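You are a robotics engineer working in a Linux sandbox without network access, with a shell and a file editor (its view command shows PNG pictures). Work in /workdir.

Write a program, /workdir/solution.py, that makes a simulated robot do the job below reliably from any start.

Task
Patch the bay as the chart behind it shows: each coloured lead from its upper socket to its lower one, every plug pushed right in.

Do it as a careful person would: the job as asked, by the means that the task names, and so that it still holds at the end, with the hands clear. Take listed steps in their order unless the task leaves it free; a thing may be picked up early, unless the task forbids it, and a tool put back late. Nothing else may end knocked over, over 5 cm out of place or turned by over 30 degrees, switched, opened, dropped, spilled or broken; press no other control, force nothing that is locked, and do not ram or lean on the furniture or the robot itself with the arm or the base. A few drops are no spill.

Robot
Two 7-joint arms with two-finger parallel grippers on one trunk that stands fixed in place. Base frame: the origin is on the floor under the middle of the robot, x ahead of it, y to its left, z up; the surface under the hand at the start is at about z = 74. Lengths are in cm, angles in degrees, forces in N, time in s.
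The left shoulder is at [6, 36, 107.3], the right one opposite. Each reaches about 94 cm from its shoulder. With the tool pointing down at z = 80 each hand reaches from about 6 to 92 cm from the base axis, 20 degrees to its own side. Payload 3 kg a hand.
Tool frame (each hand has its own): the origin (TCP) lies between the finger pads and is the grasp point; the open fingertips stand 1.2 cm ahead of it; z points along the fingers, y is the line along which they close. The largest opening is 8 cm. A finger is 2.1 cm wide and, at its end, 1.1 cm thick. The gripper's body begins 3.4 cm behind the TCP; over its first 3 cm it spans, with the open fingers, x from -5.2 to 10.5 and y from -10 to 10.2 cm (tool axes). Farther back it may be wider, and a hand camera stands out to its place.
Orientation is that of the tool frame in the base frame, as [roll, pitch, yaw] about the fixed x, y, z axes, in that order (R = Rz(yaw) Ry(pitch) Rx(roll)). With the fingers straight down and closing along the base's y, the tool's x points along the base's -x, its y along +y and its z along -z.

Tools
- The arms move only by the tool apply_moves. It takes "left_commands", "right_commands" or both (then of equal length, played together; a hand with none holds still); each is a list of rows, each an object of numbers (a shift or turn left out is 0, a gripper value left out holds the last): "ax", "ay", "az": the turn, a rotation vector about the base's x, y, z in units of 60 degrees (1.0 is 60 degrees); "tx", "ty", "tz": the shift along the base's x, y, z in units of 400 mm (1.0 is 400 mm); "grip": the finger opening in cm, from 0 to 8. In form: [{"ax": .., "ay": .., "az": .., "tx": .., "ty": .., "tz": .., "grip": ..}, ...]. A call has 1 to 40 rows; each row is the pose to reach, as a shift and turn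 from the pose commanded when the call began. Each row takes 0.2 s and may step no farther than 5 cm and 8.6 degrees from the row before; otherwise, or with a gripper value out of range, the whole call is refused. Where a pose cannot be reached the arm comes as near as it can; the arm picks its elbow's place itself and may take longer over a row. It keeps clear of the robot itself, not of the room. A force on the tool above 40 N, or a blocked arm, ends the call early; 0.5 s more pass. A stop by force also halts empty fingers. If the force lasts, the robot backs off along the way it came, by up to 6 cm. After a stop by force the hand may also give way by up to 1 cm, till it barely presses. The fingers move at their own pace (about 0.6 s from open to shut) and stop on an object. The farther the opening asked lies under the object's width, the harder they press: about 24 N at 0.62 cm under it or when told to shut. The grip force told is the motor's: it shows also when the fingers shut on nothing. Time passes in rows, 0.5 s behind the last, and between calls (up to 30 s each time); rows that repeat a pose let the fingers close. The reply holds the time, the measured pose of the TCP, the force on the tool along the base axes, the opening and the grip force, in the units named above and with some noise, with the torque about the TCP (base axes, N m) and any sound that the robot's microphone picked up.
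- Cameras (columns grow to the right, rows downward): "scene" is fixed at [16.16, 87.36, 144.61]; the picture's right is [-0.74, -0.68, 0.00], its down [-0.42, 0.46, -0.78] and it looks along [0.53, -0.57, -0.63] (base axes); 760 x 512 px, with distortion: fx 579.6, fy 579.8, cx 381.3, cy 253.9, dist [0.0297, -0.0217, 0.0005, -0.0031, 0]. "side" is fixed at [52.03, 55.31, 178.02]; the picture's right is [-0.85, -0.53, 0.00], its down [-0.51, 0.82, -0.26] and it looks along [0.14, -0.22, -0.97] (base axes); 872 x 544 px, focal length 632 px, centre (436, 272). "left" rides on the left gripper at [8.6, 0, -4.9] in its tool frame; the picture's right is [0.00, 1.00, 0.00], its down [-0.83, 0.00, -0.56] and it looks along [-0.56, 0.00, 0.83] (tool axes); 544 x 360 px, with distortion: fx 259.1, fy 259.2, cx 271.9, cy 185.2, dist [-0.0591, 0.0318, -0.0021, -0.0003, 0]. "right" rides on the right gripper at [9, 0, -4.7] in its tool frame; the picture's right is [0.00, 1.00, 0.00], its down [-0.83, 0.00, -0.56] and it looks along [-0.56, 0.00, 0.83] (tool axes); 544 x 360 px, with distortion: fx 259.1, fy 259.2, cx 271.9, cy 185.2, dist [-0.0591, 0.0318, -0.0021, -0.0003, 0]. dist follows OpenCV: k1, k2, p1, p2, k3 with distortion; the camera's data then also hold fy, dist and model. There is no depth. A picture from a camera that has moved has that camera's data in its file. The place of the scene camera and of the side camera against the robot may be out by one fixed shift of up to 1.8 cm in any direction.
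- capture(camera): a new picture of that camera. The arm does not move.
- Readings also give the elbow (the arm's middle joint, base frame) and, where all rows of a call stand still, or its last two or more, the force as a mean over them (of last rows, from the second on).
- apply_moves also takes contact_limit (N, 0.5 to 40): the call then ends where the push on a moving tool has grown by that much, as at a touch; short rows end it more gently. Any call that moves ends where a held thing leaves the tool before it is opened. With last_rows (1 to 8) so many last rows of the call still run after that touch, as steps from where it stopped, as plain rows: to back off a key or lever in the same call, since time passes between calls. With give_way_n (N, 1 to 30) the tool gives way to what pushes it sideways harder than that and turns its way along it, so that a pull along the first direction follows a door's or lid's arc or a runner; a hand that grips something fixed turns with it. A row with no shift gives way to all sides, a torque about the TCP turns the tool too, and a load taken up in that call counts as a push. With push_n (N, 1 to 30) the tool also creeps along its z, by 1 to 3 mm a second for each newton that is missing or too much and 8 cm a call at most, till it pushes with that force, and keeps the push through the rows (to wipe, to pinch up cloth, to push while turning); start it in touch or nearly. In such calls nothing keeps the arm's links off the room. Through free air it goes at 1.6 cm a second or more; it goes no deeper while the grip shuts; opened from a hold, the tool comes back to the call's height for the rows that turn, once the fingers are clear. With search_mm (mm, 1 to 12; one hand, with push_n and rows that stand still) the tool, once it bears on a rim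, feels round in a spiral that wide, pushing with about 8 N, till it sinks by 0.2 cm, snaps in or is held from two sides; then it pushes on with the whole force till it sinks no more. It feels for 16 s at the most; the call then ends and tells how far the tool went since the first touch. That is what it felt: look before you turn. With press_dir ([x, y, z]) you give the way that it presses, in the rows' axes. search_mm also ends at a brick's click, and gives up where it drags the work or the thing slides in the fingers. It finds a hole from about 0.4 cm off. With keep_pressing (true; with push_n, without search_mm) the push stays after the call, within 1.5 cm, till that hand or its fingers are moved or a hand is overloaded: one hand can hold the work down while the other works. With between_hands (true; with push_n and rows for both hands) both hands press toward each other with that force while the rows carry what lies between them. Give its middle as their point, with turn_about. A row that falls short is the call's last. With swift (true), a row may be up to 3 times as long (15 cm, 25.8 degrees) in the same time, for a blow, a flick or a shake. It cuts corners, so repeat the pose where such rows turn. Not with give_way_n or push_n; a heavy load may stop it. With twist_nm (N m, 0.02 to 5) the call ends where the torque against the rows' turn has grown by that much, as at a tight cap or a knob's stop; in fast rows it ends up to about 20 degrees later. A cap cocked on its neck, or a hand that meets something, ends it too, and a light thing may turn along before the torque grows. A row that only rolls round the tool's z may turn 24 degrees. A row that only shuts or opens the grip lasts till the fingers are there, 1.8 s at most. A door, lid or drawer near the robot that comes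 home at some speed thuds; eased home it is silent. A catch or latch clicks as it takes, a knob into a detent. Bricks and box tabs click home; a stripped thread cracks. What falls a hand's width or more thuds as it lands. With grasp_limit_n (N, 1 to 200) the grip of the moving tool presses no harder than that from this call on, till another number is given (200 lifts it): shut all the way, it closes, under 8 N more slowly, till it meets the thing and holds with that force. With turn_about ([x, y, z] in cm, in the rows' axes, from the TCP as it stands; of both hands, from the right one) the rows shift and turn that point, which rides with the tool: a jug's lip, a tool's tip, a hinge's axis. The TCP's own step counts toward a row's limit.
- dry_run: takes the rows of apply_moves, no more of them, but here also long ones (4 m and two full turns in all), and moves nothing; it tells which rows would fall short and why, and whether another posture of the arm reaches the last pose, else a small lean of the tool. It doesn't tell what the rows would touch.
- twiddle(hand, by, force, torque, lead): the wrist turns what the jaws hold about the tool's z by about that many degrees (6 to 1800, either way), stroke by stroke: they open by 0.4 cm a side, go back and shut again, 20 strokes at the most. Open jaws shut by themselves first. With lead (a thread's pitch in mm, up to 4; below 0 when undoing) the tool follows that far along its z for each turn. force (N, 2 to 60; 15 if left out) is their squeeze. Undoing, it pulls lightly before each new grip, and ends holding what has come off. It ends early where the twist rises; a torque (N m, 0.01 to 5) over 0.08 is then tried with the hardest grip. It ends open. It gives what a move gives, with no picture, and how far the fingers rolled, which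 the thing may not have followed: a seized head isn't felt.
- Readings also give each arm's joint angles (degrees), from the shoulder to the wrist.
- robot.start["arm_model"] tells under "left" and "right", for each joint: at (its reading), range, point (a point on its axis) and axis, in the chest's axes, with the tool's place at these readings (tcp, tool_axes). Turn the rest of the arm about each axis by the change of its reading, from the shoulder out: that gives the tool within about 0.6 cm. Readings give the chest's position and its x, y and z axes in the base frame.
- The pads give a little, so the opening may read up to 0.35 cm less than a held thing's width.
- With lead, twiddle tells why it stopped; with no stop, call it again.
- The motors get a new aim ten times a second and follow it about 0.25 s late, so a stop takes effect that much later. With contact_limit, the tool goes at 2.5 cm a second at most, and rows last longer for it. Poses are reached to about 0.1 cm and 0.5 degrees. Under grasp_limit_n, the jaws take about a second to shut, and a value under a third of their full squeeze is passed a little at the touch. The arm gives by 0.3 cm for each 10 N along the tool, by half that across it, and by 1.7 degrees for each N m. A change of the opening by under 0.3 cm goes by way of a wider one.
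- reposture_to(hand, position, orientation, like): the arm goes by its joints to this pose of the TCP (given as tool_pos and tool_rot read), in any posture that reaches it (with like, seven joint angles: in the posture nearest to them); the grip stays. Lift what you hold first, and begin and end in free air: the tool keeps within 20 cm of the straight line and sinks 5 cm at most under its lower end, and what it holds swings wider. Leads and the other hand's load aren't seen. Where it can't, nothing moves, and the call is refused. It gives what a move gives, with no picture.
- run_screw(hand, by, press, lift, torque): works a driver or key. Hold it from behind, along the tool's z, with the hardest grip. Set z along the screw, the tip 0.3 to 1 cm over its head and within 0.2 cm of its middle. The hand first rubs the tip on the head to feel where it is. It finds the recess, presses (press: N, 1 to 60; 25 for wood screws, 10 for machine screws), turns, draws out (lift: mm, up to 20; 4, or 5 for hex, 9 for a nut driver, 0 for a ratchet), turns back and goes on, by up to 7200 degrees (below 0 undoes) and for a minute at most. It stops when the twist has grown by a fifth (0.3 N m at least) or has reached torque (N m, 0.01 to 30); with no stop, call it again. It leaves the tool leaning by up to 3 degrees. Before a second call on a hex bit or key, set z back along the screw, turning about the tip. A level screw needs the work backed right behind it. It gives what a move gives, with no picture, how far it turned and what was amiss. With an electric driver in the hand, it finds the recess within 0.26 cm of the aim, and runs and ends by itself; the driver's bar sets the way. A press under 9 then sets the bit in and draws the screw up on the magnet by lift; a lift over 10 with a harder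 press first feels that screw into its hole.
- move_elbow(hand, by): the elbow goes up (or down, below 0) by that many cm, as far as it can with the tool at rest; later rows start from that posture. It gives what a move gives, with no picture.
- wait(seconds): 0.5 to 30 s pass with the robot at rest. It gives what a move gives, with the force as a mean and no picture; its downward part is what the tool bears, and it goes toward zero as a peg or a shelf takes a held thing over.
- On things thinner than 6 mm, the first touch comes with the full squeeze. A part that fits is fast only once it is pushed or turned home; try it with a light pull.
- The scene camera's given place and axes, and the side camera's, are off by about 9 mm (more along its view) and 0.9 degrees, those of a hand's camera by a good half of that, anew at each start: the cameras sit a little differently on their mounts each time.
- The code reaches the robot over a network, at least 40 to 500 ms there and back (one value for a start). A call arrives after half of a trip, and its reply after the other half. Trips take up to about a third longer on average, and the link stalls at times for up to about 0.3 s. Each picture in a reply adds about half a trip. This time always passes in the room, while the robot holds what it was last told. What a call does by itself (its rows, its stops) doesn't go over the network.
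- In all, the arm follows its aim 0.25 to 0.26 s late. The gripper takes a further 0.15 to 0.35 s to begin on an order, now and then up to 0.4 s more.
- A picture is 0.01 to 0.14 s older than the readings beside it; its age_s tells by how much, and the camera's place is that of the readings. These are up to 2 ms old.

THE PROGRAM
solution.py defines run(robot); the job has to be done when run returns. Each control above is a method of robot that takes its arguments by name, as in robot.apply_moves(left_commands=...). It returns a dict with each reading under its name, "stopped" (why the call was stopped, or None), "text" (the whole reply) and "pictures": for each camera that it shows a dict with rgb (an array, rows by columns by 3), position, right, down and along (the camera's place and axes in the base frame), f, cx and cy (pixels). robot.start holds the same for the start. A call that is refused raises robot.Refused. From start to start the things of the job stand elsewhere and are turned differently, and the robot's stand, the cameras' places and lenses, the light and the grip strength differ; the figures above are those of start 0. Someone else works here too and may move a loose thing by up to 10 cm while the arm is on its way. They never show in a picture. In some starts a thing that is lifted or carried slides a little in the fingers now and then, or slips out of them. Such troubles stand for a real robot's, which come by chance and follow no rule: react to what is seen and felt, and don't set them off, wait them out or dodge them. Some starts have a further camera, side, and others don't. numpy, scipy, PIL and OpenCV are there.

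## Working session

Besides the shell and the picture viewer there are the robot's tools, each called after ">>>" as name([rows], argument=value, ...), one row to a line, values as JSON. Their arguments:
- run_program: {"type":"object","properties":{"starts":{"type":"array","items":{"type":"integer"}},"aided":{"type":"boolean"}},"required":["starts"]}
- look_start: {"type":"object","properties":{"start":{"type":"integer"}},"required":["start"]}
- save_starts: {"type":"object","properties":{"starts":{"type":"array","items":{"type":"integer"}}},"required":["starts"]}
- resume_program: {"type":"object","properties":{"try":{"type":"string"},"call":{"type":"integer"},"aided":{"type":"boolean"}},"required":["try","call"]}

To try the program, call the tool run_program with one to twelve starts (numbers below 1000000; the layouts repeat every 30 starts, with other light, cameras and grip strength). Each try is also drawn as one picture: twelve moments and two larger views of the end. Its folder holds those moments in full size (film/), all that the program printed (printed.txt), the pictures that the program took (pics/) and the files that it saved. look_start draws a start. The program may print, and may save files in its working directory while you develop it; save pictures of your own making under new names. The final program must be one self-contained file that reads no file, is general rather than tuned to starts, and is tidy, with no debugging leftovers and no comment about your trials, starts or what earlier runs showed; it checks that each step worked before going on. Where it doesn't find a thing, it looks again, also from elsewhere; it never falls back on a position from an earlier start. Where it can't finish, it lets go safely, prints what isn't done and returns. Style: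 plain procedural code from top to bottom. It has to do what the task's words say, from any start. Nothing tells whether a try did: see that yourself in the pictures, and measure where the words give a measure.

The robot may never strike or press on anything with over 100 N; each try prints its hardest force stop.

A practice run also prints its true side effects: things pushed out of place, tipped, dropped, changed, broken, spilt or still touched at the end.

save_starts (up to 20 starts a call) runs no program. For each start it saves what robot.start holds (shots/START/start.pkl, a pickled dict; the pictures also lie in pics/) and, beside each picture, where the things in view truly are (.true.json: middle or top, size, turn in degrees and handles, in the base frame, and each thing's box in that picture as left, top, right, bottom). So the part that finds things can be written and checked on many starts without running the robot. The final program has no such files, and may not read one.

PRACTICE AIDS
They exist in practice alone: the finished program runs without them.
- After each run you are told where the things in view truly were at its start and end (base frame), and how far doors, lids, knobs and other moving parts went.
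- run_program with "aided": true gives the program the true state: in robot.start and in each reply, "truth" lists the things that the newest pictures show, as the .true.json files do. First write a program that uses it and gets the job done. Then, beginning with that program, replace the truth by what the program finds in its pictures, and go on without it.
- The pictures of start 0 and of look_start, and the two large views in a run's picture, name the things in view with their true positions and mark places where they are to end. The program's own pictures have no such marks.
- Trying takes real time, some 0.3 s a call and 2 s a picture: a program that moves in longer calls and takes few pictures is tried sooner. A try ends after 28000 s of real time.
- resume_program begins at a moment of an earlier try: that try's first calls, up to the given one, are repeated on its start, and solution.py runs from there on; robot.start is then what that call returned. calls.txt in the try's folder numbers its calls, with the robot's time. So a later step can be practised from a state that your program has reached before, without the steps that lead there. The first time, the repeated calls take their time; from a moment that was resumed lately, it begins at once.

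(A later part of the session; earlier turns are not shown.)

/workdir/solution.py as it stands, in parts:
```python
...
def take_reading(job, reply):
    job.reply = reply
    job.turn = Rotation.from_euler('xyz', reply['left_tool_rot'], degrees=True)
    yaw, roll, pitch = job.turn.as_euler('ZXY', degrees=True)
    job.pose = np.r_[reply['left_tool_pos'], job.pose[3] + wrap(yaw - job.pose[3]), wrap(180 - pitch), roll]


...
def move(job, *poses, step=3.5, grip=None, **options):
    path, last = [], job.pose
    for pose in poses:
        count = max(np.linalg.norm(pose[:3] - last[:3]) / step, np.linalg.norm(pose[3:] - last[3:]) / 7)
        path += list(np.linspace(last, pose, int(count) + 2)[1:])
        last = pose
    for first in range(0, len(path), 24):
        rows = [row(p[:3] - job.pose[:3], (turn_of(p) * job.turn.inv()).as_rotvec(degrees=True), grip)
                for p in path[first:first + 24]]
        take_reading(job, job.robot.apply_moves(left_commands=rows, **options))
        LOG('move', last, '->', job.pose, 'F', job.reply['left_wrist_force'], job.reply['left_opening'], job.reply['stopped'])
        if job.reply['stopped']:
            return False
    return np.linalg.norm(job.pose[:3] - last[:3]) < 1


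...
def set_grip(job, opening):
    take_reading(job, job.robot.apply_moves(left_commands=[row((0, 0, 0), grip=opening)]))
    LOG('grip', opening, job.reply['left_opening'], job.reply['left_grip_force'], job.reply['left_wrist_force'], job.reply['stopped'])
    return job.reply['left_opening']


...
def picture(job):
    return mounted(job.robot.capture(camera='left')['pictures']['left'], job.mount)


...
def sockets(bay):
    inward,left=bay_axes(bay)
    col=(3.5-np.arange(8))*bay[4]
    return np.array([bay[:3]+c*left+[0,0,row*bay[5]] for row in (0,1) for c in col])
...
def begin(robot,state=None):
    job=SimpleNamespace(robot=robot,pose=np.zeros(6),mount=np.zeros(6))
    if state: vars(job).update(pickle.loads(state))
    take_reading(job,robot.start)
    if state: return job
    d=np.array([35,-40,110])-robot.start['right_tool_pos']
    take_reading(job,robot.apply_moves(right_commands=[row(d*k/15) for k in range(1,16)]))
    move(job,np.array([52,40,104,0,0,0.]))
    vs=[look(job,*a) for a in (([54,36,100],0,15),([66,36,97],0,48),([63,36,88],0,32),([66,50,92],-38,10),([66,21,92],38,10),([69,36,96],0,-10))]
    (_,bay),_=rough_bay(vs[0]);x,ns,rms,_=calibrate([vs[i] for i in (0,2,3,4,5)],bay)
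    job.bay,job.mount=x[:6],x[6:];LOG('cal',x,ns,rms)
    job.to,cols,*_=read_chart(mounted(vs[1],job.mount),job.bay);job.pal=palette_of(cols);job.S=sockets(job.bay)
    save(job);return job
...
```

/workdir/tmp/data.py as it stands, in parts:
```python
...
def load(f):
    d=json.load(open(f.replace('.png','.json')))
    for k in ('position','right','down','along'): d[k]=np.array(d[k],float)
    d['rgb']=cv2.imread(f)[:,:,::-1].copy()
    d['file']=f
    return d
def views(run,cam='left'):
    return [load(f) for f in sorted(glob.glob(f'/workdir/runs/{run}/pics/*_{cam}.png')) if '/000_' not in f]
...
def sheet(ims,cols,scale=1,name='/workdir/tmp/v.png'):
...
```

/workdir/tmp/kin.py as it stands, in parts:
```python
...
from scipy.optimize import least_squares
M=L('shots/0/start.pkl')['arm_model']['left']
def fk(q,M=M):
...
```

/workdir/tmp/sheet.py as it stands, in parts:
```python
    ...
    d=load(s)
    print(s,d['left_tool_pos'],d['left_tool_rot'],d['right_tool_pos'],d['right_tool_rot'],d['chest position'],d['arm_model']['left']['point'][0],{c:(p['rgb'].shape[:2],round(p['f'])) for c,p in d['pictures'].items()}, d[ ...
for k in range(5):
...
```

```bash
cd /workdir/tmp; cat > src.py <<'E'
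"""Patch the bay as its chart shows, with the left hand and its camera.

Lengths are in cm and angles in degrees. Once the bay is found, places are given in its frame:
the origin is on the table under the middle of its face, x points into it, y left and z up.
A hand pose is (x, y, z, yaw, tilt); with a positive tilt the fingers lean forward.
A plug pose is (x, y, z, yaw, pitch), taken at the middle of the barrel.
"""
import functools
import itertools
import pickle, sys  #DBG
from types import SimpleNamespace

import cv2
import numpy as np
from scipy import ndimage
from scipy.optimize import least_squares, linear_sum_assignment
from scipy.sparse.csgraph import dijkstra
from scipy.spatial.distance import cdist
from scipy.spatial.transform import Rotation

# The bay: sockets 0 to 7 are the lower row from left to right, 8 to 15 the upper row.
COLUMNS, SPACING, BAY_HALF_WIDTH = 8, 4.2, 17.8
SOCKETS = np.array([(0, (3.5 - column) * SPACING, z) for z in (2.8, 7.0) for column in range(COLUMNS)])

# A plug: the pin, the barrel that is held, and the thinner relief where the cable leaves.
PIN, BARREL, RELIEF, RADIUS = 3.0, 2.6, 1.0, 0.7
TIP = BARREL / 2 + PIN

# The hand: its camera in the tool frame, and the TCP's x where the fingertips have a plug home.
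CAMERA = np.array([8.6, 0, -4.9])
PUSH_TILT, HOME = 27, -4.02

# Camera places and tilts that cover the table, and the grid on which it is mapped.
STATIONS = [((-25, 28, 32), -6), ((-20, 14, 32), -14), ((-25, 0, 32), -6), ((-20, -14, 32), -14),
            ((-25, -28, 32), -6)]
CELL, MAP_CORNER, MAP_SHAPE = 0.25, np.array([-50, -70]), (300, 560)

UP = np.array([0, 0, 1.0])
rng = np.random.default_rng(0)
np.set_printoptions(precision=2, suppress=True, linewidth=200)  #DBG
def LOG(*a):  #DBG
    with open('log.txt', 'a') as f: print(*a, file=f)  #DBG
def SAVE(job, name):  #DBG
    pickle.dump({k: v for k, v in vars(job).items() if k not in ('robot', 'reply', 'views', 'maps')}, open(name + '.pkl', 'wb'))  #DBG


# ---------------------------------------------------------------- geometry

def wrap(angle):
    return (angle + 180) % 360 - 180


def direction(yaw, pitch=0):
    yaw, pitch = np.broadcast_arrays(np.radians(yaw), np.radians(pitch))
    return np.stack([np.cos(yaw) * np.cos(pitch), np.sin(yaw) * np.cos(pitch), np.sin(pitch)], -1)


def about_z(yaw):
    return Rotation.from_euler('z', yaw, degrees=True)


def turn_of(pose):
    return Rotation.from_euler('ZY', [pose[3], 180 - pose[4]], degrees=True)


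def hand_pose(position, yaw, tilt):
    """A hand pose with its yaw put into the range that the wrist can turn through."""
    return np.r_[position, wrap(yaw + 35) - 35, tilt]


def shifted(pose, shift):
    return pose + np.r_[shift, 0, 0]


def disc(diameter):
    size = int(diameter) | 1
    return cv2.getStructuringElement(cv2.MORPH_ELLIPSE, (size, size))


# ---------------------------------------------------------------- moving

def take_reading(job, reply):
    to_bay = about_z(-job.bay[3])
    job.reply = reply
    job.turn = to_bay * Rotation.from_euler('xyz', reply['left_tool_rot'], degrees=True)
    yaw, _, pitch = job.turn.as_euler('ZXY', degrees=True)
    position = to_bay.apply(reply['left_tool_pos'] - job.bay[:3])
    job.pose = np.r_[position, job.pose[3] + wrap(yaw - job.pose[3]), wrap(180 - pitch)]


def row(job, shift=(0, 0, 0), turn=(0, 0, 0), **grip):
    shift, turn = about_z(job.bay[3]).apply(np.array([shift, turn], float))
    return dict(zip(('tx', 'ty', 'tz', 'ax', 'ay', 'az'), np.r_[shift / 40, turn / 60].tolist()), **grip)


def play(job, rows, **options):
    take_reading(job, job.robot.apply_moves(left_commands=rows, **options))
    r = job.reply; LOG(' ', r['clock'], sys._getframe(1).f_code.co_name, sys._getframe(2).f_code.co_name, job.pose, r['left_wrist_force'], r['left_opening'], r['left_grip_force'], options or '', r['stopped'] or '', r.get('heard', ''))  #DBG
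    return not job.reply['stopped']


def move(job, *poses, step=3.5, grip=None, **options):
    """Move in straight lines through the poses; true if the last one was reached."""
    path, last = [], job.pose
    for pose in poses:
        count = max(np.linalg.norm(pose[:3] - last[:3]) / step, np.linalg.norm(pose[3:] - last[3:]) / 7)
        path += list(np.linspace(last, pose, int(count) + 2)[1:])
        last = pose
    fingers = {} if grip is None else {'grip': grip}
    for first in range(0, len(path), 24):
        part = path[first:first + 24]
        rows = [row(job, pose[:3] - job.pose[:3], (turn_of(pose) * job.turn.inv()).as_rotvec(degrees=True), **fingers)
                for pose in part]
        if not play(job, rows, **options):
            return False
        if np.linalg.norm(job.pose[:3] - part[-1][:3]) > 0.8 or np.linalg.norm(job.pose[3:] - part[-1][3:]) > 1.5:
            LOG('  short of', part[-1])  #DBG
            return False
    return True


def feel(job, *poses, limit=6, step=0.4):
    """Move slowly, and stop at a touch."""
    return move(job, *poses, step=step, contact_limit=limit)


def set_grip(job, opening):
    play(job, [row(job, grip=opening)])
    return job.reply['left_opening']


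def withdraw(job):
    """Take the empty hand straight up out of the leads, and then back from the bay."""
    low = job.pose
    if low[2] < 20:
        high = np.r_[min(low[0], -9), np.clip(low[1], -30, 30), 22, low[3:]]
        move(job, np.r_[low[:2], max(low[2], 12), low[3:]], high, step=2.5)


# ---------------------------------------------------------------- pictures

def capture(job):
    return job.robot.capture(camera='left')['pictures']['left']


def look(job, eye, yaw, tilt):
    pose = hand_pose(eye, yaw, tilt)
    pose = shifted(pose, -turn_of(pose).apply(CAMERA))
    move(job, pose, pose, grip=8)
    return capture(job)


def placed(view, bay, mount):
    """The view in the bay's frame, corrected for how the camera sits on its mount."""
    axes = np.column_stack([view['right'], view['down'], view['along']])
    to_bay = about_z(-bay[3]).as_matrix()
    right, down, along = (to_bay @ axes @ Rotation.from_rotvec(mount[3:], degrees=True).as_matrix()).T
    position = to_bay @ (view['position'] + axes @ mount[:3] - bay[:3])
    return dict(view, position=position, right=right, down=down, along=along)


def project(view, points):
    offset = points - view['position']
    depth = np.maximum(offset @ view['along'], 1e-3)
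    x, y = offset @ view['right'] / depth, offset @ view['down'] / depth
    k1, k2, p1, p2, k3 = view['dist']
    r = np.minimum(x * x + y * y, 2.5)
    gain = 1 + r * (k1 + r * (k2 + r * k3))
    return np.stack([view['cx'] + view['f'] * (x * gain + 2 * p1 * x * y + p2 * (r + 2 * x * x)),
                     view['cy'] + view['fy'] * (y * gain + p1 * (r + 2 * y * y) + 2 * p2 * x * y)], -1)


def rays(view, pixels):
    lens = np.array([[view['f'], 0, view['cx']], [0, view['fy'], view['cy']], [0, 0, 1.0]])
    flat = cv2.undistortPoints(np.array(pixels, float)[:, None], lens, np.array(view['dist'], float))[:, 0]
    return flat[:, :1] * view['right'] + flat[:, 1:] * view['down'] + view['along']


def in_sight(view, pixels, margin=3):
    """Which pixels lie in the picture and are not hidden by the open fingers."""
    height, width = view['rgb'].shape[:2]
    u, v = pixels[..., 0], pixels[..., 1]
    fingers = (v > view['cy'] + 0.27 * view['f'] - margin) & (abs(u - view['cx']) > 0.3 * view['f'] - margin)
    return (u > margin) & (u < width - margin) & (v > margin) & (v < height - margin) & ~fingers


def sample(image, pixels):
    return cv2.remap(image, pixels.astype(np.float32), None, cv2.INTER_LINEAR)


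def match(image, template):
    """The correlation with the template about each pixel; the grain keeps blank areas near zero."""
    grainy = (image + rng.normal(size=image.shape)).astype(np.float32)
    return np.pad(cv2.matchTemplate(grainy, template.astype(np.float32), cv2.TM_CCOEFF_NORMED), len(template) // 2)


def peaks(image, size, least):
    return np.nonzero((image == ndimage.maximum_filter(image, size)) & (image > least))


# ---------------------------------------------------------------- the bay, the chart and the room

def nut_map(view, half_width, low, high, cell, scales=(1,)):
    """Flatten the view on the plane of the bay's face; tell how much each place looks like a socket."""
    y, z = np.meshgrid(np.arange(-half_width, half_width, cell), np.arange(low, high, cell))
    places = np.stack([0 * y, y, z], -1)
    flat = sample(view['rgb'].min(2).astype(np.float32), project(view, places))
    scores = []
    for scale in scales:
        half = int(1.15 * scale / cell)
        u, v = abs(np.mgrid[-half:half + 1, -half:half + 1]) * cell / scale
        inside = np.minimum(0.76 - np.maximum(u, u / 2 + 0.866 * v), np.hypot(u, v) - 0.38)
        scores.append(match(flat, np.clip(0.5 + inside / 0.2, 0, 1)))
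    return np.max(scores, 0), places


def rough_bay(picture):
    """The bay's place and yaw from one picture, by laying its pattern over what looks like sockets."""
    guess = np.r_[picture['position'] + (28, 0, -26), 0]
    view = placed(picture, guess, np.zeros(6))
    scores, places = nut_map(view, 35, -8, 18, 0.1, (0.75, 0.87, 1, 1.15, 1.33))
    nuts = places[peaks(scores, 11, 0.55)]
    marks = np.ones(view['rgb'].shape[:2], np.uint8)
    for pixel in project(view, nuts).round().astype(int).tolist():
        cv2.circle(marks, pixel, 0, 0)
    closeness = np.exp(-(cv2.distanceTransform(marks, cv2.DIST_L2, 3) / 3) ** 2)
    most, bay = 10, None
    for nut, yaw in itertools.product(nuts, range(-30, 31, 2)):
        pattern = about_z(yaw).apply(SOCKETS)
        origins = view['position'] + np.arange(0.7, 1.4, 0.01)[:, None] * (nut - view['position']) - pattern[11]
        hits = sample(closeness, project(view, origins[:, None] + pattern)).sum(1)
        if hits.max() > most:
            most, bay = hits.max(), guess + np.r_[origins[hits.argmax()], yaw]
    return bay


def open_sockets(view, reach):
    """The pixel of each empty socket that shows within reach of where it is expected."""
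    cell, found = 0.05, {}
    scores, places = nut_map(view, BAY_HALF_WIDTH + 2, -1, 11, cell)
    for socket, place in enumerate(SOCKETS):
        near = np.where(np.linalg.norm(places - place, axis=-1) < reach, scores, -1)
        i, j = np.unravel_index(near.argmax(), near.shape)
        if scores[i, j] > 0.75 and scores[i, j] == scores[i - 1:i + 2, j - 1:j + 2].max():
            fine = [(a - c) / (a - 2 * b + c) / 2 for a, b, c in (scores[i, j - 1:j + 2], scores[i - 1:i + 2, j])]
            found[socket] = project(view, places[i, j] + cell * np.r_[0, fine])
    return found


def calibrate(job, pictures):
    """Fit the bay's place and the camera's mount to the sockets seen; true if they agree."""
    def errors(x, sightings):
        misses = [project(placed(picture, x[:4], x[4:]), SOCKETS[list(seen)]) - list(seen.values())
                  for picture, seen in zip(pictures, sightings) if seen]
        return np.concatenate([miss.ravel() / 0.2 for miss in misses] + [x[4:] / 0.5])

    x = np.r_[job.bay, job.mount]
    for reach in (1.9, 1.9, 0.6):
        sightings = [open_sockets(placed(picture, x[:4], x[4:]), reach) for picture in pictures]
        fit = least_squares(errors, x, loss='soft_l1', args=(sightings,))
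        x = fit.x
    LOG('cal', x, [len(s) for s in sightings], np.median(abs(fit.fun)))  #DBG
    if sum(len(seen) >= 8 for seen in sightings) < 4 or np.median(abs(fit.fun)) > 2:
        return False
    job.bay, job.mount = x[:4], x[4:]
    take_reading(job, job.reply)
    return True


def find_bay(job):
    for aside, height in ((0, 100), (-12, 104), (12, 104), (0, 96)):
        job.bay = np.zeros(4)
        take_reading(job, job.reply)
        pictures = [look(job, job.shoulder + (48, aside, 0) + height * UP, 0, 15)]
        bay = rough_bay(pictures[0])
        if bay is None:
            continue
        job.bay = bay
        take_reading(job, job.reply)
        for eye, yaw, tilt in (((-20, 0, 14), 0, 32), ((-17, 14, 18), -38, 10), ((-17, -14, 18), 38, 10),
                               ((-15, 0, 22), 0, -10)):
            pictures.append(look(job, eye, yaw, tilt))
        if calibrate(job, pictures):
            return True
    return False


def chart_in(view):
    """For each upper column of the chart its lower column and its colour, or None."""
    bright = cv2.GaussianBlur(view['rgb'].max(2).astype(np.float32), (0, 0), 0.8)
    scores = []
    for radius in (4.5, 5.5, 7, 8.5, 10):
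        half = int(1.5 * radius)
        scores.append(match(bright, np.clip(radius + 0.5 - np.hypot(*np.mgrid[-half:half + 1, -half:half + 1]), 0, 1)))
    scores = np.max(scores, 0)
    i, j = peaks(scores, 9, 0.7)
    if len(i) < 2 * COLUMNS:
        return None
    sight = rays(view, np.c_[j, i])
    dots = sight[:, 1:] / sight[:, :1]
    colours = cv2.blur(view['rgb'].astype(np.float32), (5, 5))[i, j]
    rows = []
    for left, right in itertools.permutations(dots, 2):
        width, rise = left - right
        if width > max(0.2, 3 * abs(rise)):
            off = cdist(np.linspace(left, right, COLUMNS), dots)
            if off.min(1).max() < 0.04 * width:
                rows.append(off.argmin(1))
    rows.sort(key=lambda dot: -scores[i[dot], j[dot]].sum())
    for pair in itertools.combinations(rows, 2):
        lower, upper = sorted(pair, key=lambda dot: dots[dot, 1].mean())
        unlike = cdist(np.log(colours[upper] + 20), np.log(colours[lower] + 20))
        columns = linear_sum_assignment(unlike)[1]
        if not set(lower) & set(upper) and (unlike.argmin(1) == columns).all() and unlike.min(1).max() < 0.6:
            return columns, (colours[upper] + colours[lower[columns]]) / 2
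    return None


def read_chart(job):
    """Lead n is the one for upper column n; job.lower holds its lower socket."""
    for eye, tilt in (((-17, 0, 23), 48), ((-21, 0, 27), 42), ((-14, 3, 22), 52), ((-19, -5, 25), 46)):
        chart = chart_in(placed(look(job, eye, 0, tilt), job.bay, job.mount))
        if chart:
            job.lower, colours = chart[0].tolist(), chart[1]
            palest = colours[np.argmin(colours.max(1) / colours.min(1))]
            if palest.max() < 1.3 * palest.min():
                colours = colours / palest * palest.mean()
            job.palette = cv2.cvtColor(colours[None], cv2.COLOR_RGB2HSV)[0]
            return True
    return False


def map_places():
    cells = np.stack(np.indices(MAP_SHAPE), -1)
    return np.dstack([MAP_CORNER + CELL * cells, np.zeros(MAP_SHAPE)])


def map_room(job):
    """Find the table by its tint. All that stands behind its front edge is to be kept clear of."""
    places = map_places()
    x, y = places[..., 0], places[..., 1]
    lit = np.zeros(places.shape, np.float32)
    for view in job.views:
        pixels = project(view, places)
        colour = sample(cv2.medianBlur(view['rgb'], 21), pixels) * in_sight(view, pixels)[..., None]
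        lit = np.where(colour.sum(2, keepdims=True) > lit.sum(2, keepdims=True), colour, lit)
    tint = np.log(lit + 5) - np.log(lit + 5).mean(2, keepdims=True)
    apron = (x > -20) & (x < 0) & (abs(y) < BAY_HALF_WIDTH + 3)
    alike = (np.linalg.norm(tint - np.median(tint[apron], 0), axis=2) < 0.06) & lit.any(2)
    parts = ndimage.label(cv2.morphologyEx((alike | apron).astype(np.uint8), cv2.MORPH_OPEN, disc(2 / CELL)))[0]
    table = (parts == np.median(parts[apron])).astype(np.uint8)
    table = ndimage.binary_fill_holes(cv2.morphologyEx(table, cv2.MORPH_CLOSE, disc(7 / CELL)))
    beside_bay = np.maximum(-x, abs(y) - BAY_HALF_WIDTH)
    job.front = np.percentile(x[table], 1)
    walls = ~table & (x > job.front + 4) & ((beside_bay > 3) | (x > 9))
    job.table = table & (beside_bay > 1)
    job.blocked = cv2.dilate(walls.astype(np.uint8), disc(4 / CELL)).astype(bool) | (beside_bay < 0.6)


def on_map(grid, points):
    cells = np.clip(((points[..., :2] - MAP_CORNER) / CELL).round().astype(int), 0, np.array(MAP_SHAPE) - 1)
    return grid[cells[..., 0], cells[..., 1]]


# ---------------------------------------------------------------- the leads

def balanced_hsv(rgb):
    """Hue, saturation and value, with the local tint of the light taken out."""
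    log = np.log(cv2.GaussianBlur(rgb.astype(np.float32), (0, 0), 0.7) + 6)
    tint = log - log.mean(2, keepdims=True)
    grey = np.exp(-((tint - np.median(tint, (0, 1))) ** 2).sum(2) / 0.03) + 1e-6
    local = cv2.GaussianBlur(tint * grey[..., None], (0, 0), 10) / cv2.GaussianBlur(grey, (0, 0), 10)[..., None]
    return cv2.split(cv2.cvtColor(np.exp(log - np.clip(local, -0.25, 0.25)).astype(np.float32), cv2.COLOR_RGB2HSV))


def lead_masks(view, palette, distance):
    """For each lead, how much each pixel looks like it. A white lead is told by its brightness."""
    hue, saturation, _ = balanced_hsv(view['rgb'])
    plain = palette[:, 1] < 0.18
    off = np.array([abs(wrap(hue - h)) + 40 * np.maximum(saturation - s - 0.15, 0) for h, s, _ in palette])
    off[plain] = 360
    per_cm = view['f'] / distance
    bright = cv2.GaussianBlur(view['rgb'].max(2), (0, 0), 0.7)
    ground = cv2.morphologyEx(bright, cv2.MORPH_CLOSE, disc(0.7 * per_cm))
    ground = cv2.morphologyEx(ground, cv2.MORPH_OPEN, disc(2.5 * per_cm)) + 2.0
    excess = (bright - ground) / np.maximum(np.minimum(255 - ground, 0.9 * ground), 15)
    white = np.clip((excess - 0.15) / 0.55, 0, 1) * np.clip((0.24 - saturation) / 0.08, 0, 1)
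    masks = []
    for lead, (_, full, _) in enumerate(palette):
        mine = (off.argmin(0) == lead) & (off[lead] < 28)
        masks.append(white if plain[lead] else np.clip((saturation - 0.1) / (0.75 * full - 0.1), 0, 1) * mine)
    return [mask.astype(np.float32) for mask in masks]


def plug_score(view, mask, plugs, edge):
    """For each plug pose, how much more the mask holds just inside its outline than just outside."""
    middle, axis = plugs[:, :3], direction(plugs[:, 3], plugs[:, 4])
    to_eye = view['position'] - middle
    ahead = (to_eye * axis).sum(1, keepdims=True)
    aside = np.linalg.norm(to_eye - ahead * axis, axis=1, keepdims=True) + 1e-6
    facing = (to_eye - ahead * axis) / aside
    frame = np.stack([axis, facing, np.cross(axis, facing)], 1)

    def mask_at(along, radius, angle):
        local = np.stack([along, radius * np.cos(angle), radius * np.sin(angle)], -1)
        return sample(mask, project(view, middle[:, None] + local @ frame))

    spread = np.tile(np.linspace(-0.8, 0.8, 6), (len(plugs), 1))
    ones = np.ones_like(spread)
    flank = np.arccos(np.minimum(RADIUS / aside, 1)) * ones
    rims = [np.where(end * ahead > BARREL / 2, np.pi + spread * (np.pi - flank), spread * flank) for end in (1, -1)]
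    along, angle = np.hstack([spread, spread, ones, -ones]), np.hstack([flank, -flank] + rims)
    barrel = (mask_at(along * (BARREL / 2 - edge), RADIUS - edge, angle)
              - mask_at(along * (BARREL / 2 + edge), RADIUS + edge, angle))
    along, angle = 0.75 * spread - BARREL / 2 - 1.3, np.pi / 2 * ones
    tail = mask_at(along, 0, angle) - (mask_at(along, 0.6, angle) + mask_at(along, 0.6, -angle)) / 2
    return 0.8 * barrel.mean(1) + 0.2 * tail.mean(1)


def fit_plug(maps, guess, spread):
    """The plug pose near the guess that fits the masks best, lying flat if in doubt, and its score."""
    plug, spread = np.array(guess, float), np.array(spread, float)
    for stage in range(12):
        tries = plug + spread * rng.normal(size=(400 if stage < 2 else 150, 5))
        score = np.mean([plug_score(view, mask, tries, max(0.3 - 0.04 * stage, 0.14)) for view, mask in maps], 0)
        best = tries[np.argsort(0.05 * abs(tries[:, 2] - RADIUS) + 0.002 * abs(tries[:, 4]) - score)[:12]]
        plug, spread = best.mean(0), 0.3 * spread + 0.9 * best.std(0)
    return plug, np.mean([plug_score(view, mask, plug[None], 0.2)[0] for view, mask in maps])


def nearest_maps(job, lead, point):
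    maps = [(view, mask) for view, mask in job.maps[lead] if in_sight(view, project(view, point), 12)]
    return sorted(maps, key=lambda pair: np.linalg.norm(pair[0]['position'] - point))[:3]


def trace_lead(job, lead):
    """Points (x, y, z, radius) along the middle of a lead, where the views agree on it."""
    soft = [cv2.GaussianBlur(mask, (0, 0), 1.8) for _, mask in job.maps[lead]]
    heights = np.arange(0.15, 11, 0.12)
    points = [np.zeros((0, 4))]
    for number, (view, mask) in enumerate(job.maps[lead]):
        thick = cv2.distanceTransform((mask > 0.5).astype(np.uint8), cv2.DIST_L2, 3)
        i, j = np.nonzero((thick > 0) & (thick == ndimage.maximum_filter(thick, 3)))
        pixels = np.c_[j, i][in_sight(view, np.c_[j, i])][:20000]
        if not len(pixels):
            continue
        j, i = pixels.T
        sight = rays(view, pixels)
        depths = (heights - view['position'][2]) / sight[:, 2:]
        places = view['position'] + depths[..., None] * sight[:, None]
        total, count = 0, 0
        for other, image in zip(job.views[:number] + job.views[number + 1:], soft[:number] + soft[number + 1:]):
            pixels = project(other, places)
            seen = in_sight(other, pixels)
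            total, count = total + seen * sample(image, pixels), count + seen
        agreement = np.minimum(total / np.maximum(count, 1) / soft[number][i, j, None], 1.1)
        best = np.arange(len(i)), (agreement - 0.02 * heights - 0.2 / np.maximum(count, 1)).argmax(1)
        found = np.c_[places[best], (thick[i, j] - 1) * depths[best] / view['f']]
        alone = np.c_[places[:, 0], found[:, 3]][count[:, 0] == 0]
        points += [found[(agreement[best] > 0.7) & (count[:, 0] > 0)], alone]
    points = np.vstack(points)
    points = points[on_map(job.table, points)]
    return points[np.unique((points[:, :3] / 0.4).round(), axis=0, return_index=True)[1]]


def loose_plugs(job, lead):
    """The poses of a lead's plugs that are in no socket, as far as they show."""
    points, tried, fits = job.traces[lead], [], []
    for point in points[np.argsort(-points[:, 3])]:
        if point[3] < 0.3 or len(tried) == 8:
            break
        point, maps = point[:3] + 0.2 * UP, nearest_maps(job, lead, point[:3])
        plugged = [SOCKETS[socket] - (2, 0, 0) for socket in sockets_of(job, lead) if socket in job.plugged]
        if not maps or any(np.linalg.norm(point - other) < 1.2 for other in tried) \
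                or any(np.linalg.norm(point - other) < 2 for other in plugged):
            continue
        tried.append(point)
        fan = np.array([np.r_[point, yaw, 0] for yaw in range(0, 360, 10)])
        start = fan[sum(plug_score(view, mask, fan, 0.3) for view, mask in maps).argmax()]
        fits += [fit_plug(maps, start + (0, 0, 0, flip, 0), (0.35, 0.35, 0.35, 12, 8)) for flip in (0, 180)]
    plugs = []
    for plug, score in sorted(fits, key=lambda fit: -fit[1]):
        if score > 0.45 and all(np.linalg.norm(plug[:3] - other[:3]) > 1.1 for other in plugs):
            plugs.append(np.r_[plug[:3], wrap(plug[3]), plug[4]])
            LOG('   plug', lead, plugs[-1], round(score, 2))  #DBG
    return plugs[:sum(socket not in job.plugged for socket in sockets_of(job, lead))]


def standing_out(job, socket):
    """How far the plug in a socket is seen to stand out."""
    outs = np.arange(0, PIN, 0.1)
    plugs = np.array([np.r_[SOCKETS[socket] - (BARREL / 2 + out, 0, 0), 0, 0] for out in outs])
    maps = nearest_maps(job, lead_of(job, socket), plugs[0, :3])
    scores = sum((plug_score(view, mask, plugs, 0.2) for view, mask in maps), 0 * outs) / max(len(maps), 1)
    LOG('   out', socket, round(outs[scores.argmax()], 1), round(scores.max(), 2), round(scores[0], 2))  #DBG
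    return outs[scores.argmax()] if scores.max() > max(0.4, scores[0] + 0.15) else 0


def survey(job):
    """Look over the whole table: where the leads lie, and whether the plugs are still in."""
    withdraw(job)
    stations = STATIONS if job.pose[1] > 0 else STATIONS[::-1]
    wander = rng.uniform(-1, 1, 3) * (2, 3, 1.5) * (job.misses > 0)
    job.views = [placed(look(job, eye + wander, 0, tilt), job.bay, job.mount) for eye, tilt in stations]
    if job.table is None:
        map_room(job)
    masks = [lead_masks(view, job.palette, 33) for view in job.views]
    job.maps = [list(zip(job.views, of_lead)) for of_lead in zip(*masks)]
    job.traces = [trace_lead(job, lead) for lead in range(COLUMNS)]
    empty = {socket for view in job.views for socket in open_sockets(view, 0.4)}
    LOG('survey', job.reply['clock'], 'unseen', sorted(set(range(16)) - empty - set(job.plugged)), 'emptied', empty & set(job.plugged), [len(t) for t in job.traces])  #DBG
    job.plugged = {socket: home and standing_out(job, socket) < 0.4
                   for socket, home in job.plugged.items() if socket not in empty}
    job.plugs = [loose_plugs(job, lead) if not set(sockets_of(job, lead)) <= set(job.plugged) else []
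                 for lead in range(COLUMNS)]


# ---------------------------------------------------------------- planning

def sockets_of(job, lead):
    return job.lower[lead], COLUMNS + lead


def lead_of(job, socket):
    return socket - COLUMNS if socket >= COLUMNS else job.lower.index(socket)


def anchor_of(job, lead):
    """The socket that holds one end of the lead, or None."""
    return next((socket for socket in sockets_of(job, lead) if socket in job.plugged), None)


@functools.cache
def hand_outline():
    """Points on the gripper's body, the camera, the wrist and the fingers, in the tool frame."""
    body = [(side * min(x, 5.2 if abs(y) < 9 else 4), y, -back) for side in (-1, 1)
            for y in np.linspace(-10.2, 10.2, 17)
            for x, back in ((0, 3.4), (2.5, 3.4), (3.5, 3.7), (4.4, 4.4), (5.2, 5.5), (5.2, 10))]
    camera = [(x, y, -back) for y in (-2, 0, 2) for x, back in ((7, 5), (8.9, 4.4), (10.5, 5.6), (10.5, 10))]
    wrist = [7 * direction(angle) - back * UP for angle in range(0, 360, 30) for back in (14, 22, 30)]
    fingers = [(x, side * y, z) for x in (-1, 1) for side in (-1, 1) for y, z in ((1, 1), (2.6, 1), (4, -1.5))]
    return np.array(body + camera + wrist + fingers, float)


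def fits(job, pose):
    """Whether the arm reaches the pose with the hand clear of the room, the bay and the plugs in it."""
    turn = turn_of(pose)
    wrist = about_z(job.bay[3]).apply(pose[:3] - turn.apply(16 * UP)) + job.bay[:3]
    points = pose[:3] + turn.apply(hand_outline())
    if not 25 < np.linalg.norm((wrist - job.shoulder)[:2]) < 78 or not -185 < pose[3] < 135:
        return False
    if points[:, 2].min() < 0 or on_map(job.blocked, points).any():
        return False
    near = points[points[:, 0] > -BARREL - RELIEF - 0.5]
    return not any(((abs(near[:, 1] - y) < 1.4) & (near[:, 2] < z + 1)).any() for _, y, z in SOCKETS[list(job.plugged)])


def tip_depth(tilt):
    """How far the fingertips' lowest corner lies under the TCP."""
    return 1.2 * np.cos(np.radians(tilt)) + 1.05 * abs(np.sin(np.radians(tilt)))


def clutter(points, pose, opening):
    """How many of the traced points the fingers would meet on their way down to the pose."""
    along, across, _ = about_z(-pose[3]).apply(points[:, :3] - pose[:3]).T
    lowest = pose[2] - tip_depth(pose[4])
    top = points[:, 2] + np.where(points[:, 3] > 0.3, RADIUS, 0.1)
    radius = np.clip(points[:, 3], 0.15, RADIUS)
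    lean = 1.2 * np.sin(np.radians(pose[4]))
    return int(((abs(along - lean / 2) < 1.1 + lean / 2 + radius) & (abs(across) < opening / 2 + 1.1 + radius)
                & (top > lowest)).sum())


def other_points(job, lead, middle, axis):
    """All traced points but those of the lead that lie on the given line."""
    own = job.traces[lead]
    offset = own[:, :3] - middle
    apart = np.linalg.norm(np.cross(offset[:, :3] * (1, 1, 0.4), axis), axis=1) > 0.9
    points = np.vstack(job.traces[:lead] + job.traces[lead + 1:] + [own[apart], [[99, 99, 0, 0]]])
    return points[np.linalg.norm(points[:, :2] - middle[:2], axis=1) < max(7, 0)] if len(points) > 1 else points


def history(job, pose):
    """The cost of trying again where a grasp was tried before."""
    return 1.5 * sum(np.linalg.norm((pose - old) * (1, 1, 1, 0.05, 0.05)) < 2 for old in job.tried)


def pose_on(plug, tilt, skew, back, bite):
    """The hand pose that holds a plug back from its middle, with the tips so far under its axis."""
    rise = (tip_depth(tilt) - bite) * direction(plug[3], plug[4] + 90)
    return hand_pose(plug[:3] - back * direction(plug[3], plug[4]) + rise, plug[3] + skew, tilt + plug[4])


def plug_grasp(job, lead, plug, socket):
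    """The best way to take a plug for a socket, or None.

    For the lower row the hand must lean well forward to keep its body off the bay.
    """
    lower = socket < COLUMNS
    tilts, back = ((26, 22), 1.1) if lower else ((8, 17, 26), 0.5)
    around = other_points(job, lead, plug[:3], direction(plug[3], plug[4]))
    options = []
    for tilt, skew, bite, opening in itertools.product(tilts, (0, -12, 12, -22, 22), (0.55, 0.3), (3, 2.3)):
        style = tilt, skew, back, bite
        pose = pose_on(plug, *style)
        if (bite > 0.5 or tilt < 20) and (opening > 2.5 or skew == 0) and fits(job, pose):
            cost = 0.02 * (abs(tilt - tilts[0]) + abs(skew)) + 0.3 * (bite < 0.5) + 0.2 * (opening < 2.5)
            cost += 0.7 * clutter(around, pose, opening) + history(job, pose) + 0.1 * max(abs(plug[4]) - 10, 0)
            options.append(SimpleNamespace(cost=cost, pose=pose, opening=opening, style=style, plug=plug))
    return min(options, key=lambda option: option.cost, default=None)


def cable_grasp(job, lead):
    """The best way to take a lead by its cable near a loose plug, to move it into the open; or None."""
    points = job.traces[lead]
    if len(points) < 10:
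        return None
    gaps = cdist(points[:, :3], points[:, :3])
    steps = np.maximum(gaps, gaps ** 2 / 1.5)
    if job.plugs[lead]:
        ends = [np.linalg.norm(points[:, :3] - plug[:3], axis=1).argmin() for plug in job.plugs[lead]]
    else:
        anchor = anchor_of(job, lead)
        start = 0 if anchor is None else np.linalg.norm(points[:, :3] - SOCKETS[anchor], axis=1).argmin()
        ends = [dijkstra(steps, indices=start).argmax()]
    lengths = dijkstra(steps, indices=ends).min(0)
    options = []
    for n in np.nonzero((lengths > 2.5) & (lengths < 22) & (points[:, 3] < 0.3))[0][::2]:
        near = gaps[n] < 1.3
        if near.sum() < 5:
            continue
        middle = points[near, :3].mean(0)
        _, extent, axes = np.linalg.svd((points[near, :3] - middle)[:, :2], full_matrices=False)
        if extent[1] > 0.35 * extent[0]:
            continue
        axis = np.r_[axes[0], 0] * np.sign(((points[near, :2] - middle[:2]) @ axes[0]) @ -lengths[near] + 1e-9)
        heading = np.degrees(np.arctan2(axis[1], axis[0]))
        around = other_points(job, lead, middle, axis)
        for flip, tilt in itertools.product((0, 180), (0, 12, 24)):
            pose = hand_pose(np.r_[middle[:2], max(middle[2] - 0.8, 0.05) + tip_depth(tilt)], heading + flip, tilt)
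            if fits(job, pose):
                cost = 3 + 0.15 * lengths[n] + 0.03 * tilt + 0.3 * (flip > 0)
                cost += 0.5 * clutter(around, pose, 2) + history(job, pose)
                plug = np.r_[middle + min(lengths[n], 10) * axis, heading, 0]
                options.append(SimpleNamespace(cost=cost, pose=pose, opening=2, plug=plug))
    return min(options, key=lambda option: option.cost, default=None)


def crowding(job, leads, middle, yaw, ahead, behind, aside):
    """How much of these leads lies in a rectangle on the table; their plugs count most."""
    points = np.vstack([job.traces[lead] for lead in leads] + [[[99, 99, 0, 0]]])
    along, across, _ = about_z(-yaw).apply(points[:, :3] - middle).T
    inside = (along < ahead) & (along > -behind) & (abs(across) < aside)
    return (inside * np.where(points[:, 3] > 0.3, 0.2, 0.02) * (1 + points[:, 2] / 2)).sum()


def parking(job, lead, plug, pose):
    """The hand pose that lays down, in the open, a plug which lies at plug while the hand is at pose."""
    anchor = anchor_of(job, lead)
    others = [other for other in range(COLUMNS) if other != lead]
    if anchor is None:
        spots = [(x, y, yaw) for x in (-14, -11, -8) for y in range(-44, 45, 2) for yaw in (-25, 0, 25)]
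    else:
        spots = [(x, SOCKETS[anchor, 1] + side * y, side * yaw) for side in (-1, 1)
                 for x, y, yaw in ((-17, 14, 80), (-19, 14, 100), (-19, 11, 95), (-21, 12, 112))]
    options = []
    for x, y, yaw in spots:
        spot, turn = np.array([x, y, RADIUS, yaw, 0]), wrap(yaw - plug[3])
        position = spot[:3] + about_z(turn).apply(pose[:3] - plug[:3])
        goal = hand_pose(np.r_[position[:2], tip_depth(pose[4]) + 0.5], pose[3] + turn, pose[4])
        later = pose_on(spot, 26 if anchor is None else 8, 0, 1, 0.5)
        if fits(job, goal) and all(fits(job, shifted(later, (dx, dy, 0))) for dx in (0, 2) for dy in (-2.5, 2.5)):
            cost = 0.06 * np.linalg.norm(spot[:2] - plug[:2]) + 0.01 * abs(goal[3] - pose[3]) + history(job, later)
            cost += crowding(job, others, spot[:3], yaw, 5, 4, 4)
            if anchor is None:
                cost += 0.5 * crowding(job, others, spot[:3], yaw, 5, 14, 6) + 0.01 * abs(yaw)
            options.append((cost, goal))
    return min(options, key=lambda option: option[0], default=(0, None))[1]


def trailing_side(job, lead, plug, socket):
    """To which side (1 left, -1 right) the far plug is laid when this one goes in, and at what cost."""
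    partners = [other for other in job.plugs[lead] if other is not plug]
    sides = [1 if (other - plug)[:3] @ direction(plug[3] + 90) > 0 else -1 for other in partners] or [1, -1]
    waiting = [other for other in range(COLUMNS) if other != lead and job.plugs[other]]
    at_once = lead in job.plugged or lead == socket
    options = []
    for side in sides:
        middle = np.array([-19, SOCKETS[socket, 1] + 12 * side, 0])
        cost = crowding(job, waiting, middle, 90 * side, 8, 8, 4) * (0.3 if at_once else 0.6)
        options.append((min(cost, 1.5) + 0.3 * (side * (socket - lead) < 0), side))
    return min(options)


def next_socket(job, wanted):
    """The socket to fill next.

    The hand cannot work under a plug, so each column gets its lower plug first. The leads are
    taken in the order that leaves few of them half done and buries few of those still to come.
    """
    ready = [socket for socket in wanted if socket >= COLUMNS
             and socket - COLUMNS not in wanted and job.lower[socket - COLUMNS] not in wanted]
    if ready:
        return ready[0]
    waiting = frozenset(lead_of(job, socket) for socket in wanted if socket < COLUMNS)
    awkward = {lead: min([grasp.cost for grasp in (plug_grasp(job, lead, plug, 0) for plug in job.plugs[lead])
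                          if grasp] + [3]) for lead in waiting}

    def half_done(lead, rest):
        return lead not in rest and job.lower.index(lead) in rest

    def buried(plug, rest):
        spans = [sorted(SOCKETS[[job.lower[lead], job.lower[lead] if half_done(lead, rest) else lead], 1])
                 for lead in range(COLUMNS) if lead not in rest]
        return plug[0] > -16 and any(low - 2.5 < plug[1] < high + 2.5 for low, high in spans)

    @functools.cache
    def plan(rest):
        options = []
        for lead in rest:
            under = [buried(plug, rest) for plug in job.plugs[lead]]
            cost = sum(under) + 4 * (any(under) and all(under)) + 0.3 * awkward[lead] * len(rest) / len(waiting)
            cost += 0.5 * sum(half_done(other, rest - {lead}) for other in range(COLUMNS))
            options.append((cost + plan(rest - {lead})[0], lead))
        return min(options, default=(0, None))

    return job.lower[plan(waiting)[1]]


# ---------------------------------------------------------------- handling

def hover(job, pose, opening):
    """Bring the open fingers to 4 cm over a pose, slowly where the walls may be near."""
    inner = np.r_[min(pose[0], -7), np.clip(pose[1], -26, 26), 22, pose[3:]]
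    over = np.r_[pose[:2], 16, pose[3:]]
    if not move(job, np.r_[job.pose[:3], pose[3:]] if abs(pose[3]) > 40 else job.pose, inner, grip=opening):
        return False
    if np.linalg.norm(over[:2] - inner[:2]) > 0 and not feel(job, over, step=0.5):
        return False
    return move(job, over, shifted(pose, 4 * UP), step=2)


def take_plug(job, lead, grasp):
    """Look again from close by, and shut the fingers on the barrel; true if it is held."""
    if not hover(job, grasp.pose, grasp.opening):
        return False
    view = placed(capture(job), job.bay, job.mount)
    close = view, lead_masks(view, job.palette, 12)[lead]
    plug, _ = fit_plug([close] + nearest_maps(job, lead, grasp.plug[:3])[:2], grasp.plug, (0.15, 0.15, 0.15, 3, 3))
    score = plug_score(*close, plug[None], 0.2)[0]
    LOG('  close', plug, plug - grasp.plug, round(score, 2))  #DBG
    if score < 0.3:
        return False
    if abs(plug[2] - RADIUS) < 0.15 and abs(plug[4]) < 2.5:
        plug[2], plug[4] = RADIUS, 0
    pose = pose_on(plug, *grasp.style)
    if not feel(job, shifted(pose, 1.5 * UP), pose, step=0.3, limit=5) and job.pose[2] > pose[2] + 0.3:
        return False
    if not 1.05 < set_grip(job, 0) < 1.5:
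        return False
    job.hold = job.turn.inv().apply(plug[:3] - job.pose[:3]) * (1, 0, 1)
    job.lean = job.pose[4] - plug[4]
    capture(job)  #DBG
    return True


def holding(job):
    return 1.0 < job.reply['left_opening'] < 1.55


def with_plug_at(job, middle, yaw=0):
    """The hand pose that has the held plug level, with its barrel at this place."""
    pose = hand_pose(middle, yaw, job.lean)
    return shifted(pose, -turn_of(pose).apply(job.hold))


def carry_lead(job, socket, side):
    """Lift a whole lead by its plug, and bring that in front of the socket.

    The far plug is set down first, well back from the bay and to one side, where the hand can
    take it later. The held plug then sinks along a curve that keeps the cable slack.
    """
    start = job.pose
    ready = SOCKETS[socket] - (TIP + 1.3, 0, 0)
    top = np.array([job.front + 10, ready[1] + 17 * side, 32])
    risen = np.r_[np.clip(start[0], top[0], top[0] + 4), np.clip(start[1], -30, 30), 37, start[3:]]
    curve = [np.r_[top[:2] + (ready[:2] - top[:2]) * np.sin(a),
                   ready[2] + (top[2] - ready[2]) * np.cos(a) * (1 - 0.5 * np.sin(2 * a))]
             for a in np.radians([0, 11, 22, 34, 45, 56])]
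    return (move(job, shifted(start, 8 * UP), risen, step=1.5)
            and move(job, with_plug_at(job, top + 4 * UP), with_plug_at(job, top), step=2)
            and move(job, *[with_plug_at(job, place) for place in curve + [ready + 7 * UP]], step=1.5)
            and feel(job, with_plug_at(job, ready), step=0.5))


def carry_plug(job, socket):
    """Bring the second plug of a lead over the other leads to the front of its socket."""
    start = job.pose
    ready = SOCKETS[socket] - (TIP + 1.3, 0, 0)
    over = with_plug_at(job, np.r_[ready[0] - 2.5, ready[1], 10.5])
    for lift in (4, 7, 10):
        risen = shifted(start, lift * UP)
        if all(fits(job, pose) for pose in np.linspace(risen, over, 8)):
            break
    return (move(job, risen, over, step=1.5)
            and feel(job, with_plug_at(job, np.r_[ready[:2], 9]), with_plug_at(job, ready), step=0.5))


def start_pin(job, socket):
    """Feel the pin into the socket as far as its spring; true if it went in."""
    at_face = with_plug_at(job, SOCKETS[socket] - (TIP, 0, 0))
    capture(job)  #DBG
    feel(job, shifted(at_face, (-0.5, 0, 0)), step=0.3)
    inward = about_z(job.bay[3]).apply([1.0, 0, 0]).tolist()
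    play(job, [row(job)] * 3, push_n=8, press_dir=inward, search_mm=8)
    LOG('  pin', job.pose - at_face)  #DBG
    return holding(job) and job.pose[0] - at_face[0] > 1.1 and np.linalg.norm(job.pose[1:3] - at_face[1:3]) < 1.2


def push_home(job, socket):
    """With the fingers astride the relief, push on the barrel's shoulder; true if the plug is home."""
    behind = np.r_[SOCKETS[socket] + (HOME - 2, 0, 0.65), 0, PUSH_TILT]
    for _ in range(3):
        feel(job, behind)
        if set_grip(job, 0.9) < 1.05:
            break
        set_grip(job, 2.2)
        behind[0] -= 0.8
    feel(job, np.r_[HOME + 1.2, behind[1:]], step=0.2, limit=24)
    short, snapped = HOME - job.pose[0], 'snap' in job.reply['text']
    LOG('  home', socket, round(short, 2), snapped)  #DBG
    move(job, np.r_[HOME - 1.8, job.pose[1:]], step=0.6)
    set_grip(job, 2.2)
    return -0.4 < short < (0.3 if snapped else 0.15)


def push_again(job, socket):
    pose = np.r_[SOCKETS[socket] + (HOME - 2.5, 0, 0.65), 0, PUSH_TILT]
    if not hover(job, shifted(pose, (0, 0, 10 - pose[2])), 2.2):
        return False
    feel(job, pose)
    return job.pose[2] < pose[2] + 1 and push_home(job, socket)


def put_down(job, lead, plug):
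    """Lay what the hand holds in the open and let go; plug is where its plug now is."""
    start = job.pose
    goal = parking(job, lead, plug, start)
    LOG('  park', plug, goal)  #DBG
    if goal is None:
        goal = np.r_[min(start[0], -14), start[1], tip_depth(start[4]) + 0.5, start[3:]]
    far = np.linalg.norm(goal[:2] - start[:2]) if anchor_of(job, lead) is None else 0
    height = max(start[2], np.clip(far, 10, 34))
    drawn = shifted(start, 3 * UP - 3 * direction(plug[3]))
    move(job, shifted(start, UP), drawn, np.r_[drawn[:2], height, start[3:]], step=1)
    move(job, np.r_[goal[:2], height, goal[3:]], np.r_[goal[:2], 6, goal[3:]], step=1.5)
    feel(job, goal, limit=4)
    set_grip(job, 3)


def move_by_cable(job, lead, grasp):
    if hover(job, grasp.pose, grasp.opening):
        feel(job, shifted(grasp.pose, -0.1 * UP), step=0.25, limit=3)
        if job.pose[2] < grasp.pose[2] + 0.6 and set_grip(job, 0) < 0.9:
            put_down(job, lead, grasp.plug)
        set_grip(job, 3)


def fill(job, socket):
    """Make one attempt at putting the right plug into a socket; true if it is home."""
    lead = lead_of(job, socket)
    first = anchor_of(job, lead) is None
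    grasps = [grasp for grasp in (plug_grasp(job, lead, plug, socket) for plug in job.plugs[lead]) if grasp]
    for grasp in grasps:
        grasp.extra, grasp.side = trailing_side(job, lead, grasp.plug, socket) if first else (0, 0)
        LOG('  option', vars(grasp))  #DBG
    grasp = min(grasps, key=lambda option: option.cost + option.extra, default=None)
    if grasp is None or grasp.cost > 3:
        by_cable = cable_grasp(job, lead)
        LOG('  cable', by_cable)  #DBG
        if by_cable and (grasp is None or by_cable.cost < grasp.cost):
            job.tried.append(by_cable.pose)
            move_by_cable(job, lead, by_cable)
            return False
    if grasp is None:
        return False
    if not take_plug(job, lead, grasp):
        job.tried.append(grasp.pose)
        set_grip(job, grasp.opening)
        return False
    carried = carry_lead(job, socket, grasp.side) if first else carry_plug(job, socket)
    if not (carried and holding(job) and start_pin(job, socket)):
        if holding(job):
            if job.pose[0] > -7:
                move(job, np.r_[-7, job.pose[1:]], step=0.7)
            put_down(job, lead, np.r_[job.pose[:3] + job.turn.apply(job.hold), job.pose[3], 0])
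        set_grip(job, 3)
        return False
    set_grip(job, 2.2)
    job.plugged[socket] = push_home(job, socket)
    return job.plugged[socket]


def clear_right_arm(job):
    """Take the idle arm back to its own side, out of the left one's way."""
    way = job.shoulder * (1, -1, 1) + (29, -4, 110) - job.reply['right_tool_pos']
    count = int(np.linalg.norm(way) / 4) + 1
    rows = [row(job, way * (n + 1) / count) for n in range(count)]
    take_reading(job, job.robot.apply_moves(right_commands=rows))


def patch(job):
    """Fill socket after socket, looking the table over before each; returns what is not done."""
    failures = np.zeros(2 * COLUMNS, int)
    while True:
        SAVE(job, 'job%03d' % int(job.reply['clock']))  #DBG
        survey(job)
        undone = [socket for socket in range(2 * COLUMNS) if not job.plugged.get(socket)]
        wanted = [socket for socket in undone if failures[socket] < 8]
        if not wanted or failures.sum() > 40:
            return undone
        half_in = [socket for socket in wanted if socket in job.plugged]
        socket = half_in[0] if half_in else next_socket(job, wanted)
        LOG('STEP', job.reply['clock'], 'socket', socket, 'lead', lead_of(job, socket), 'half', half_in)  #DBG
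        if half_in:
            done = job.plugged[socket] = push_again(job, socket)
        else:
            done = fill(job, socket)
        LOG('RESULT', done)  #DBG
        if not done: print('miss', socket, job.reply['clock'])  #DBG
        job.misses = 0 if done else job.misses + 1
        failures[socket] += bool(half_in) or not done


def run(robot):
    shoulder = np.add(robot.start['arm_model']['left']['point'][1], robot.start['chest position']) * (1, 1, 0)
    job = SimpleNamespace(robot=robot, shoulder=shoulder, bay=np.zeros(4), mount=np.zeros(6), pose=np.zeros(5),
                          table=None, plugged={}, tried=[], misses=0)
    if STATE: vars(job).update(pickle.loads(STATE)); take_reading(job, robot.start); print(patch(job)); return  #DBG
    take_reading(job, robot.start)
    clear_right_arm(job)
    if not find_bay(job):
        print('Not done: the bay was not found, so nothing is patched.')
        return
    if not read_chart(job):
        print('Not done: the chart could not be read, so nothing is patched.')
        return
    undone = patch(job)
    for socket in undone:
        print(f'Not done: the {"lower" if socket < COLUMNS else "upper"} socket {socket % COLUMNS + 1} '
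              'from the left has no plug pushed right in.')
    if not undone:
        print('The bay is patched as the chart shows.')
STATE = None  #DBG
E
cat > build.py <<'E'
import sys,pickle,zlib,base64
s=open('/workdir/tmp/src.py').read()
if sys.argv[1:]==['final']:
    s=''.join(l for l in s.splitlines(True) if '#DBG' not in l)
elif sys.argv[1:]:
    s+='import zlib,base64\nSTATE=zlib.decompress(base64.b64decode(%r))\n'%base64.b64encode(zlib.compress(open('/workdir/'+sys.argv[1],'rb').read()))
open('/workdir/solution.py','w').write(s)
E
cat > t4.py <<'E'
import data,pickle,time,sys,numpy as np,cv2
import src
from src import *
src.LOG=lambda *a:None
ims=[]
for s in data.STARTS:
    v=data.views(f'010_start{s}');t=time.time()
    job=SimpleNamespace(shoulder=np.array([6,36,0.]),mount=np.zeros(6),pose=np.zeros(5),table=None,plugged={},tried=[],misses=0,reply=dict(clock=0,left_tool_rot=[180,0,180],left_tool_pos=[0,0,0]))
    job.bay=rough_bay(v[0]);ok=calibrate(job,[v[i] for i in (0,2,3,4,5)])
    src.look=lambda *a:v[1];read_chart(job)
    it=iter([v[i] for i in (6,7,0,9,11)]);src.look=lambda *a:next(it);src.withdraw=lambda j:0
    t1=time.time();survey(job);t2=time.time()
    so=next_socket(job,list(range(16)))
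    print(s,ok,job.bay,job.lower,[len(p) for p in job.plugs],[len(p) for p in job.traces],job.front,so,[round(x,1) for x in (t1-t,t2-t1,time.time()-t2)])
    im=np.dstack([job.table*60+job.blocked*100,job.table*60,job.table*60]).astype(np.uint8);im=cv2.resize(im,None,fx=2,fy=2)
    for k,tr in enumerate(job.traces):
        c=cv2.cvtColor(np.float32([[[job.palette[k,0],job.palette[k,1],255]]]),cv2.COLOR_HSV2RGB)[0,0]
        for p in tr: cv2.circle(im,tuple(((p[:2]-MAP_CORNER)/CELL*2).round().astype(int)[::-1].tolist()),1+int(p[3]>0.3)*2,(c*(1 if p[2]<1.2 else 0.5)).tolist(),-1)
    ims.append(im[::-1,::-1][60:460,60:-60])
data.sheet(ims,2,0.75)
E
python3 t4.py
```

```text
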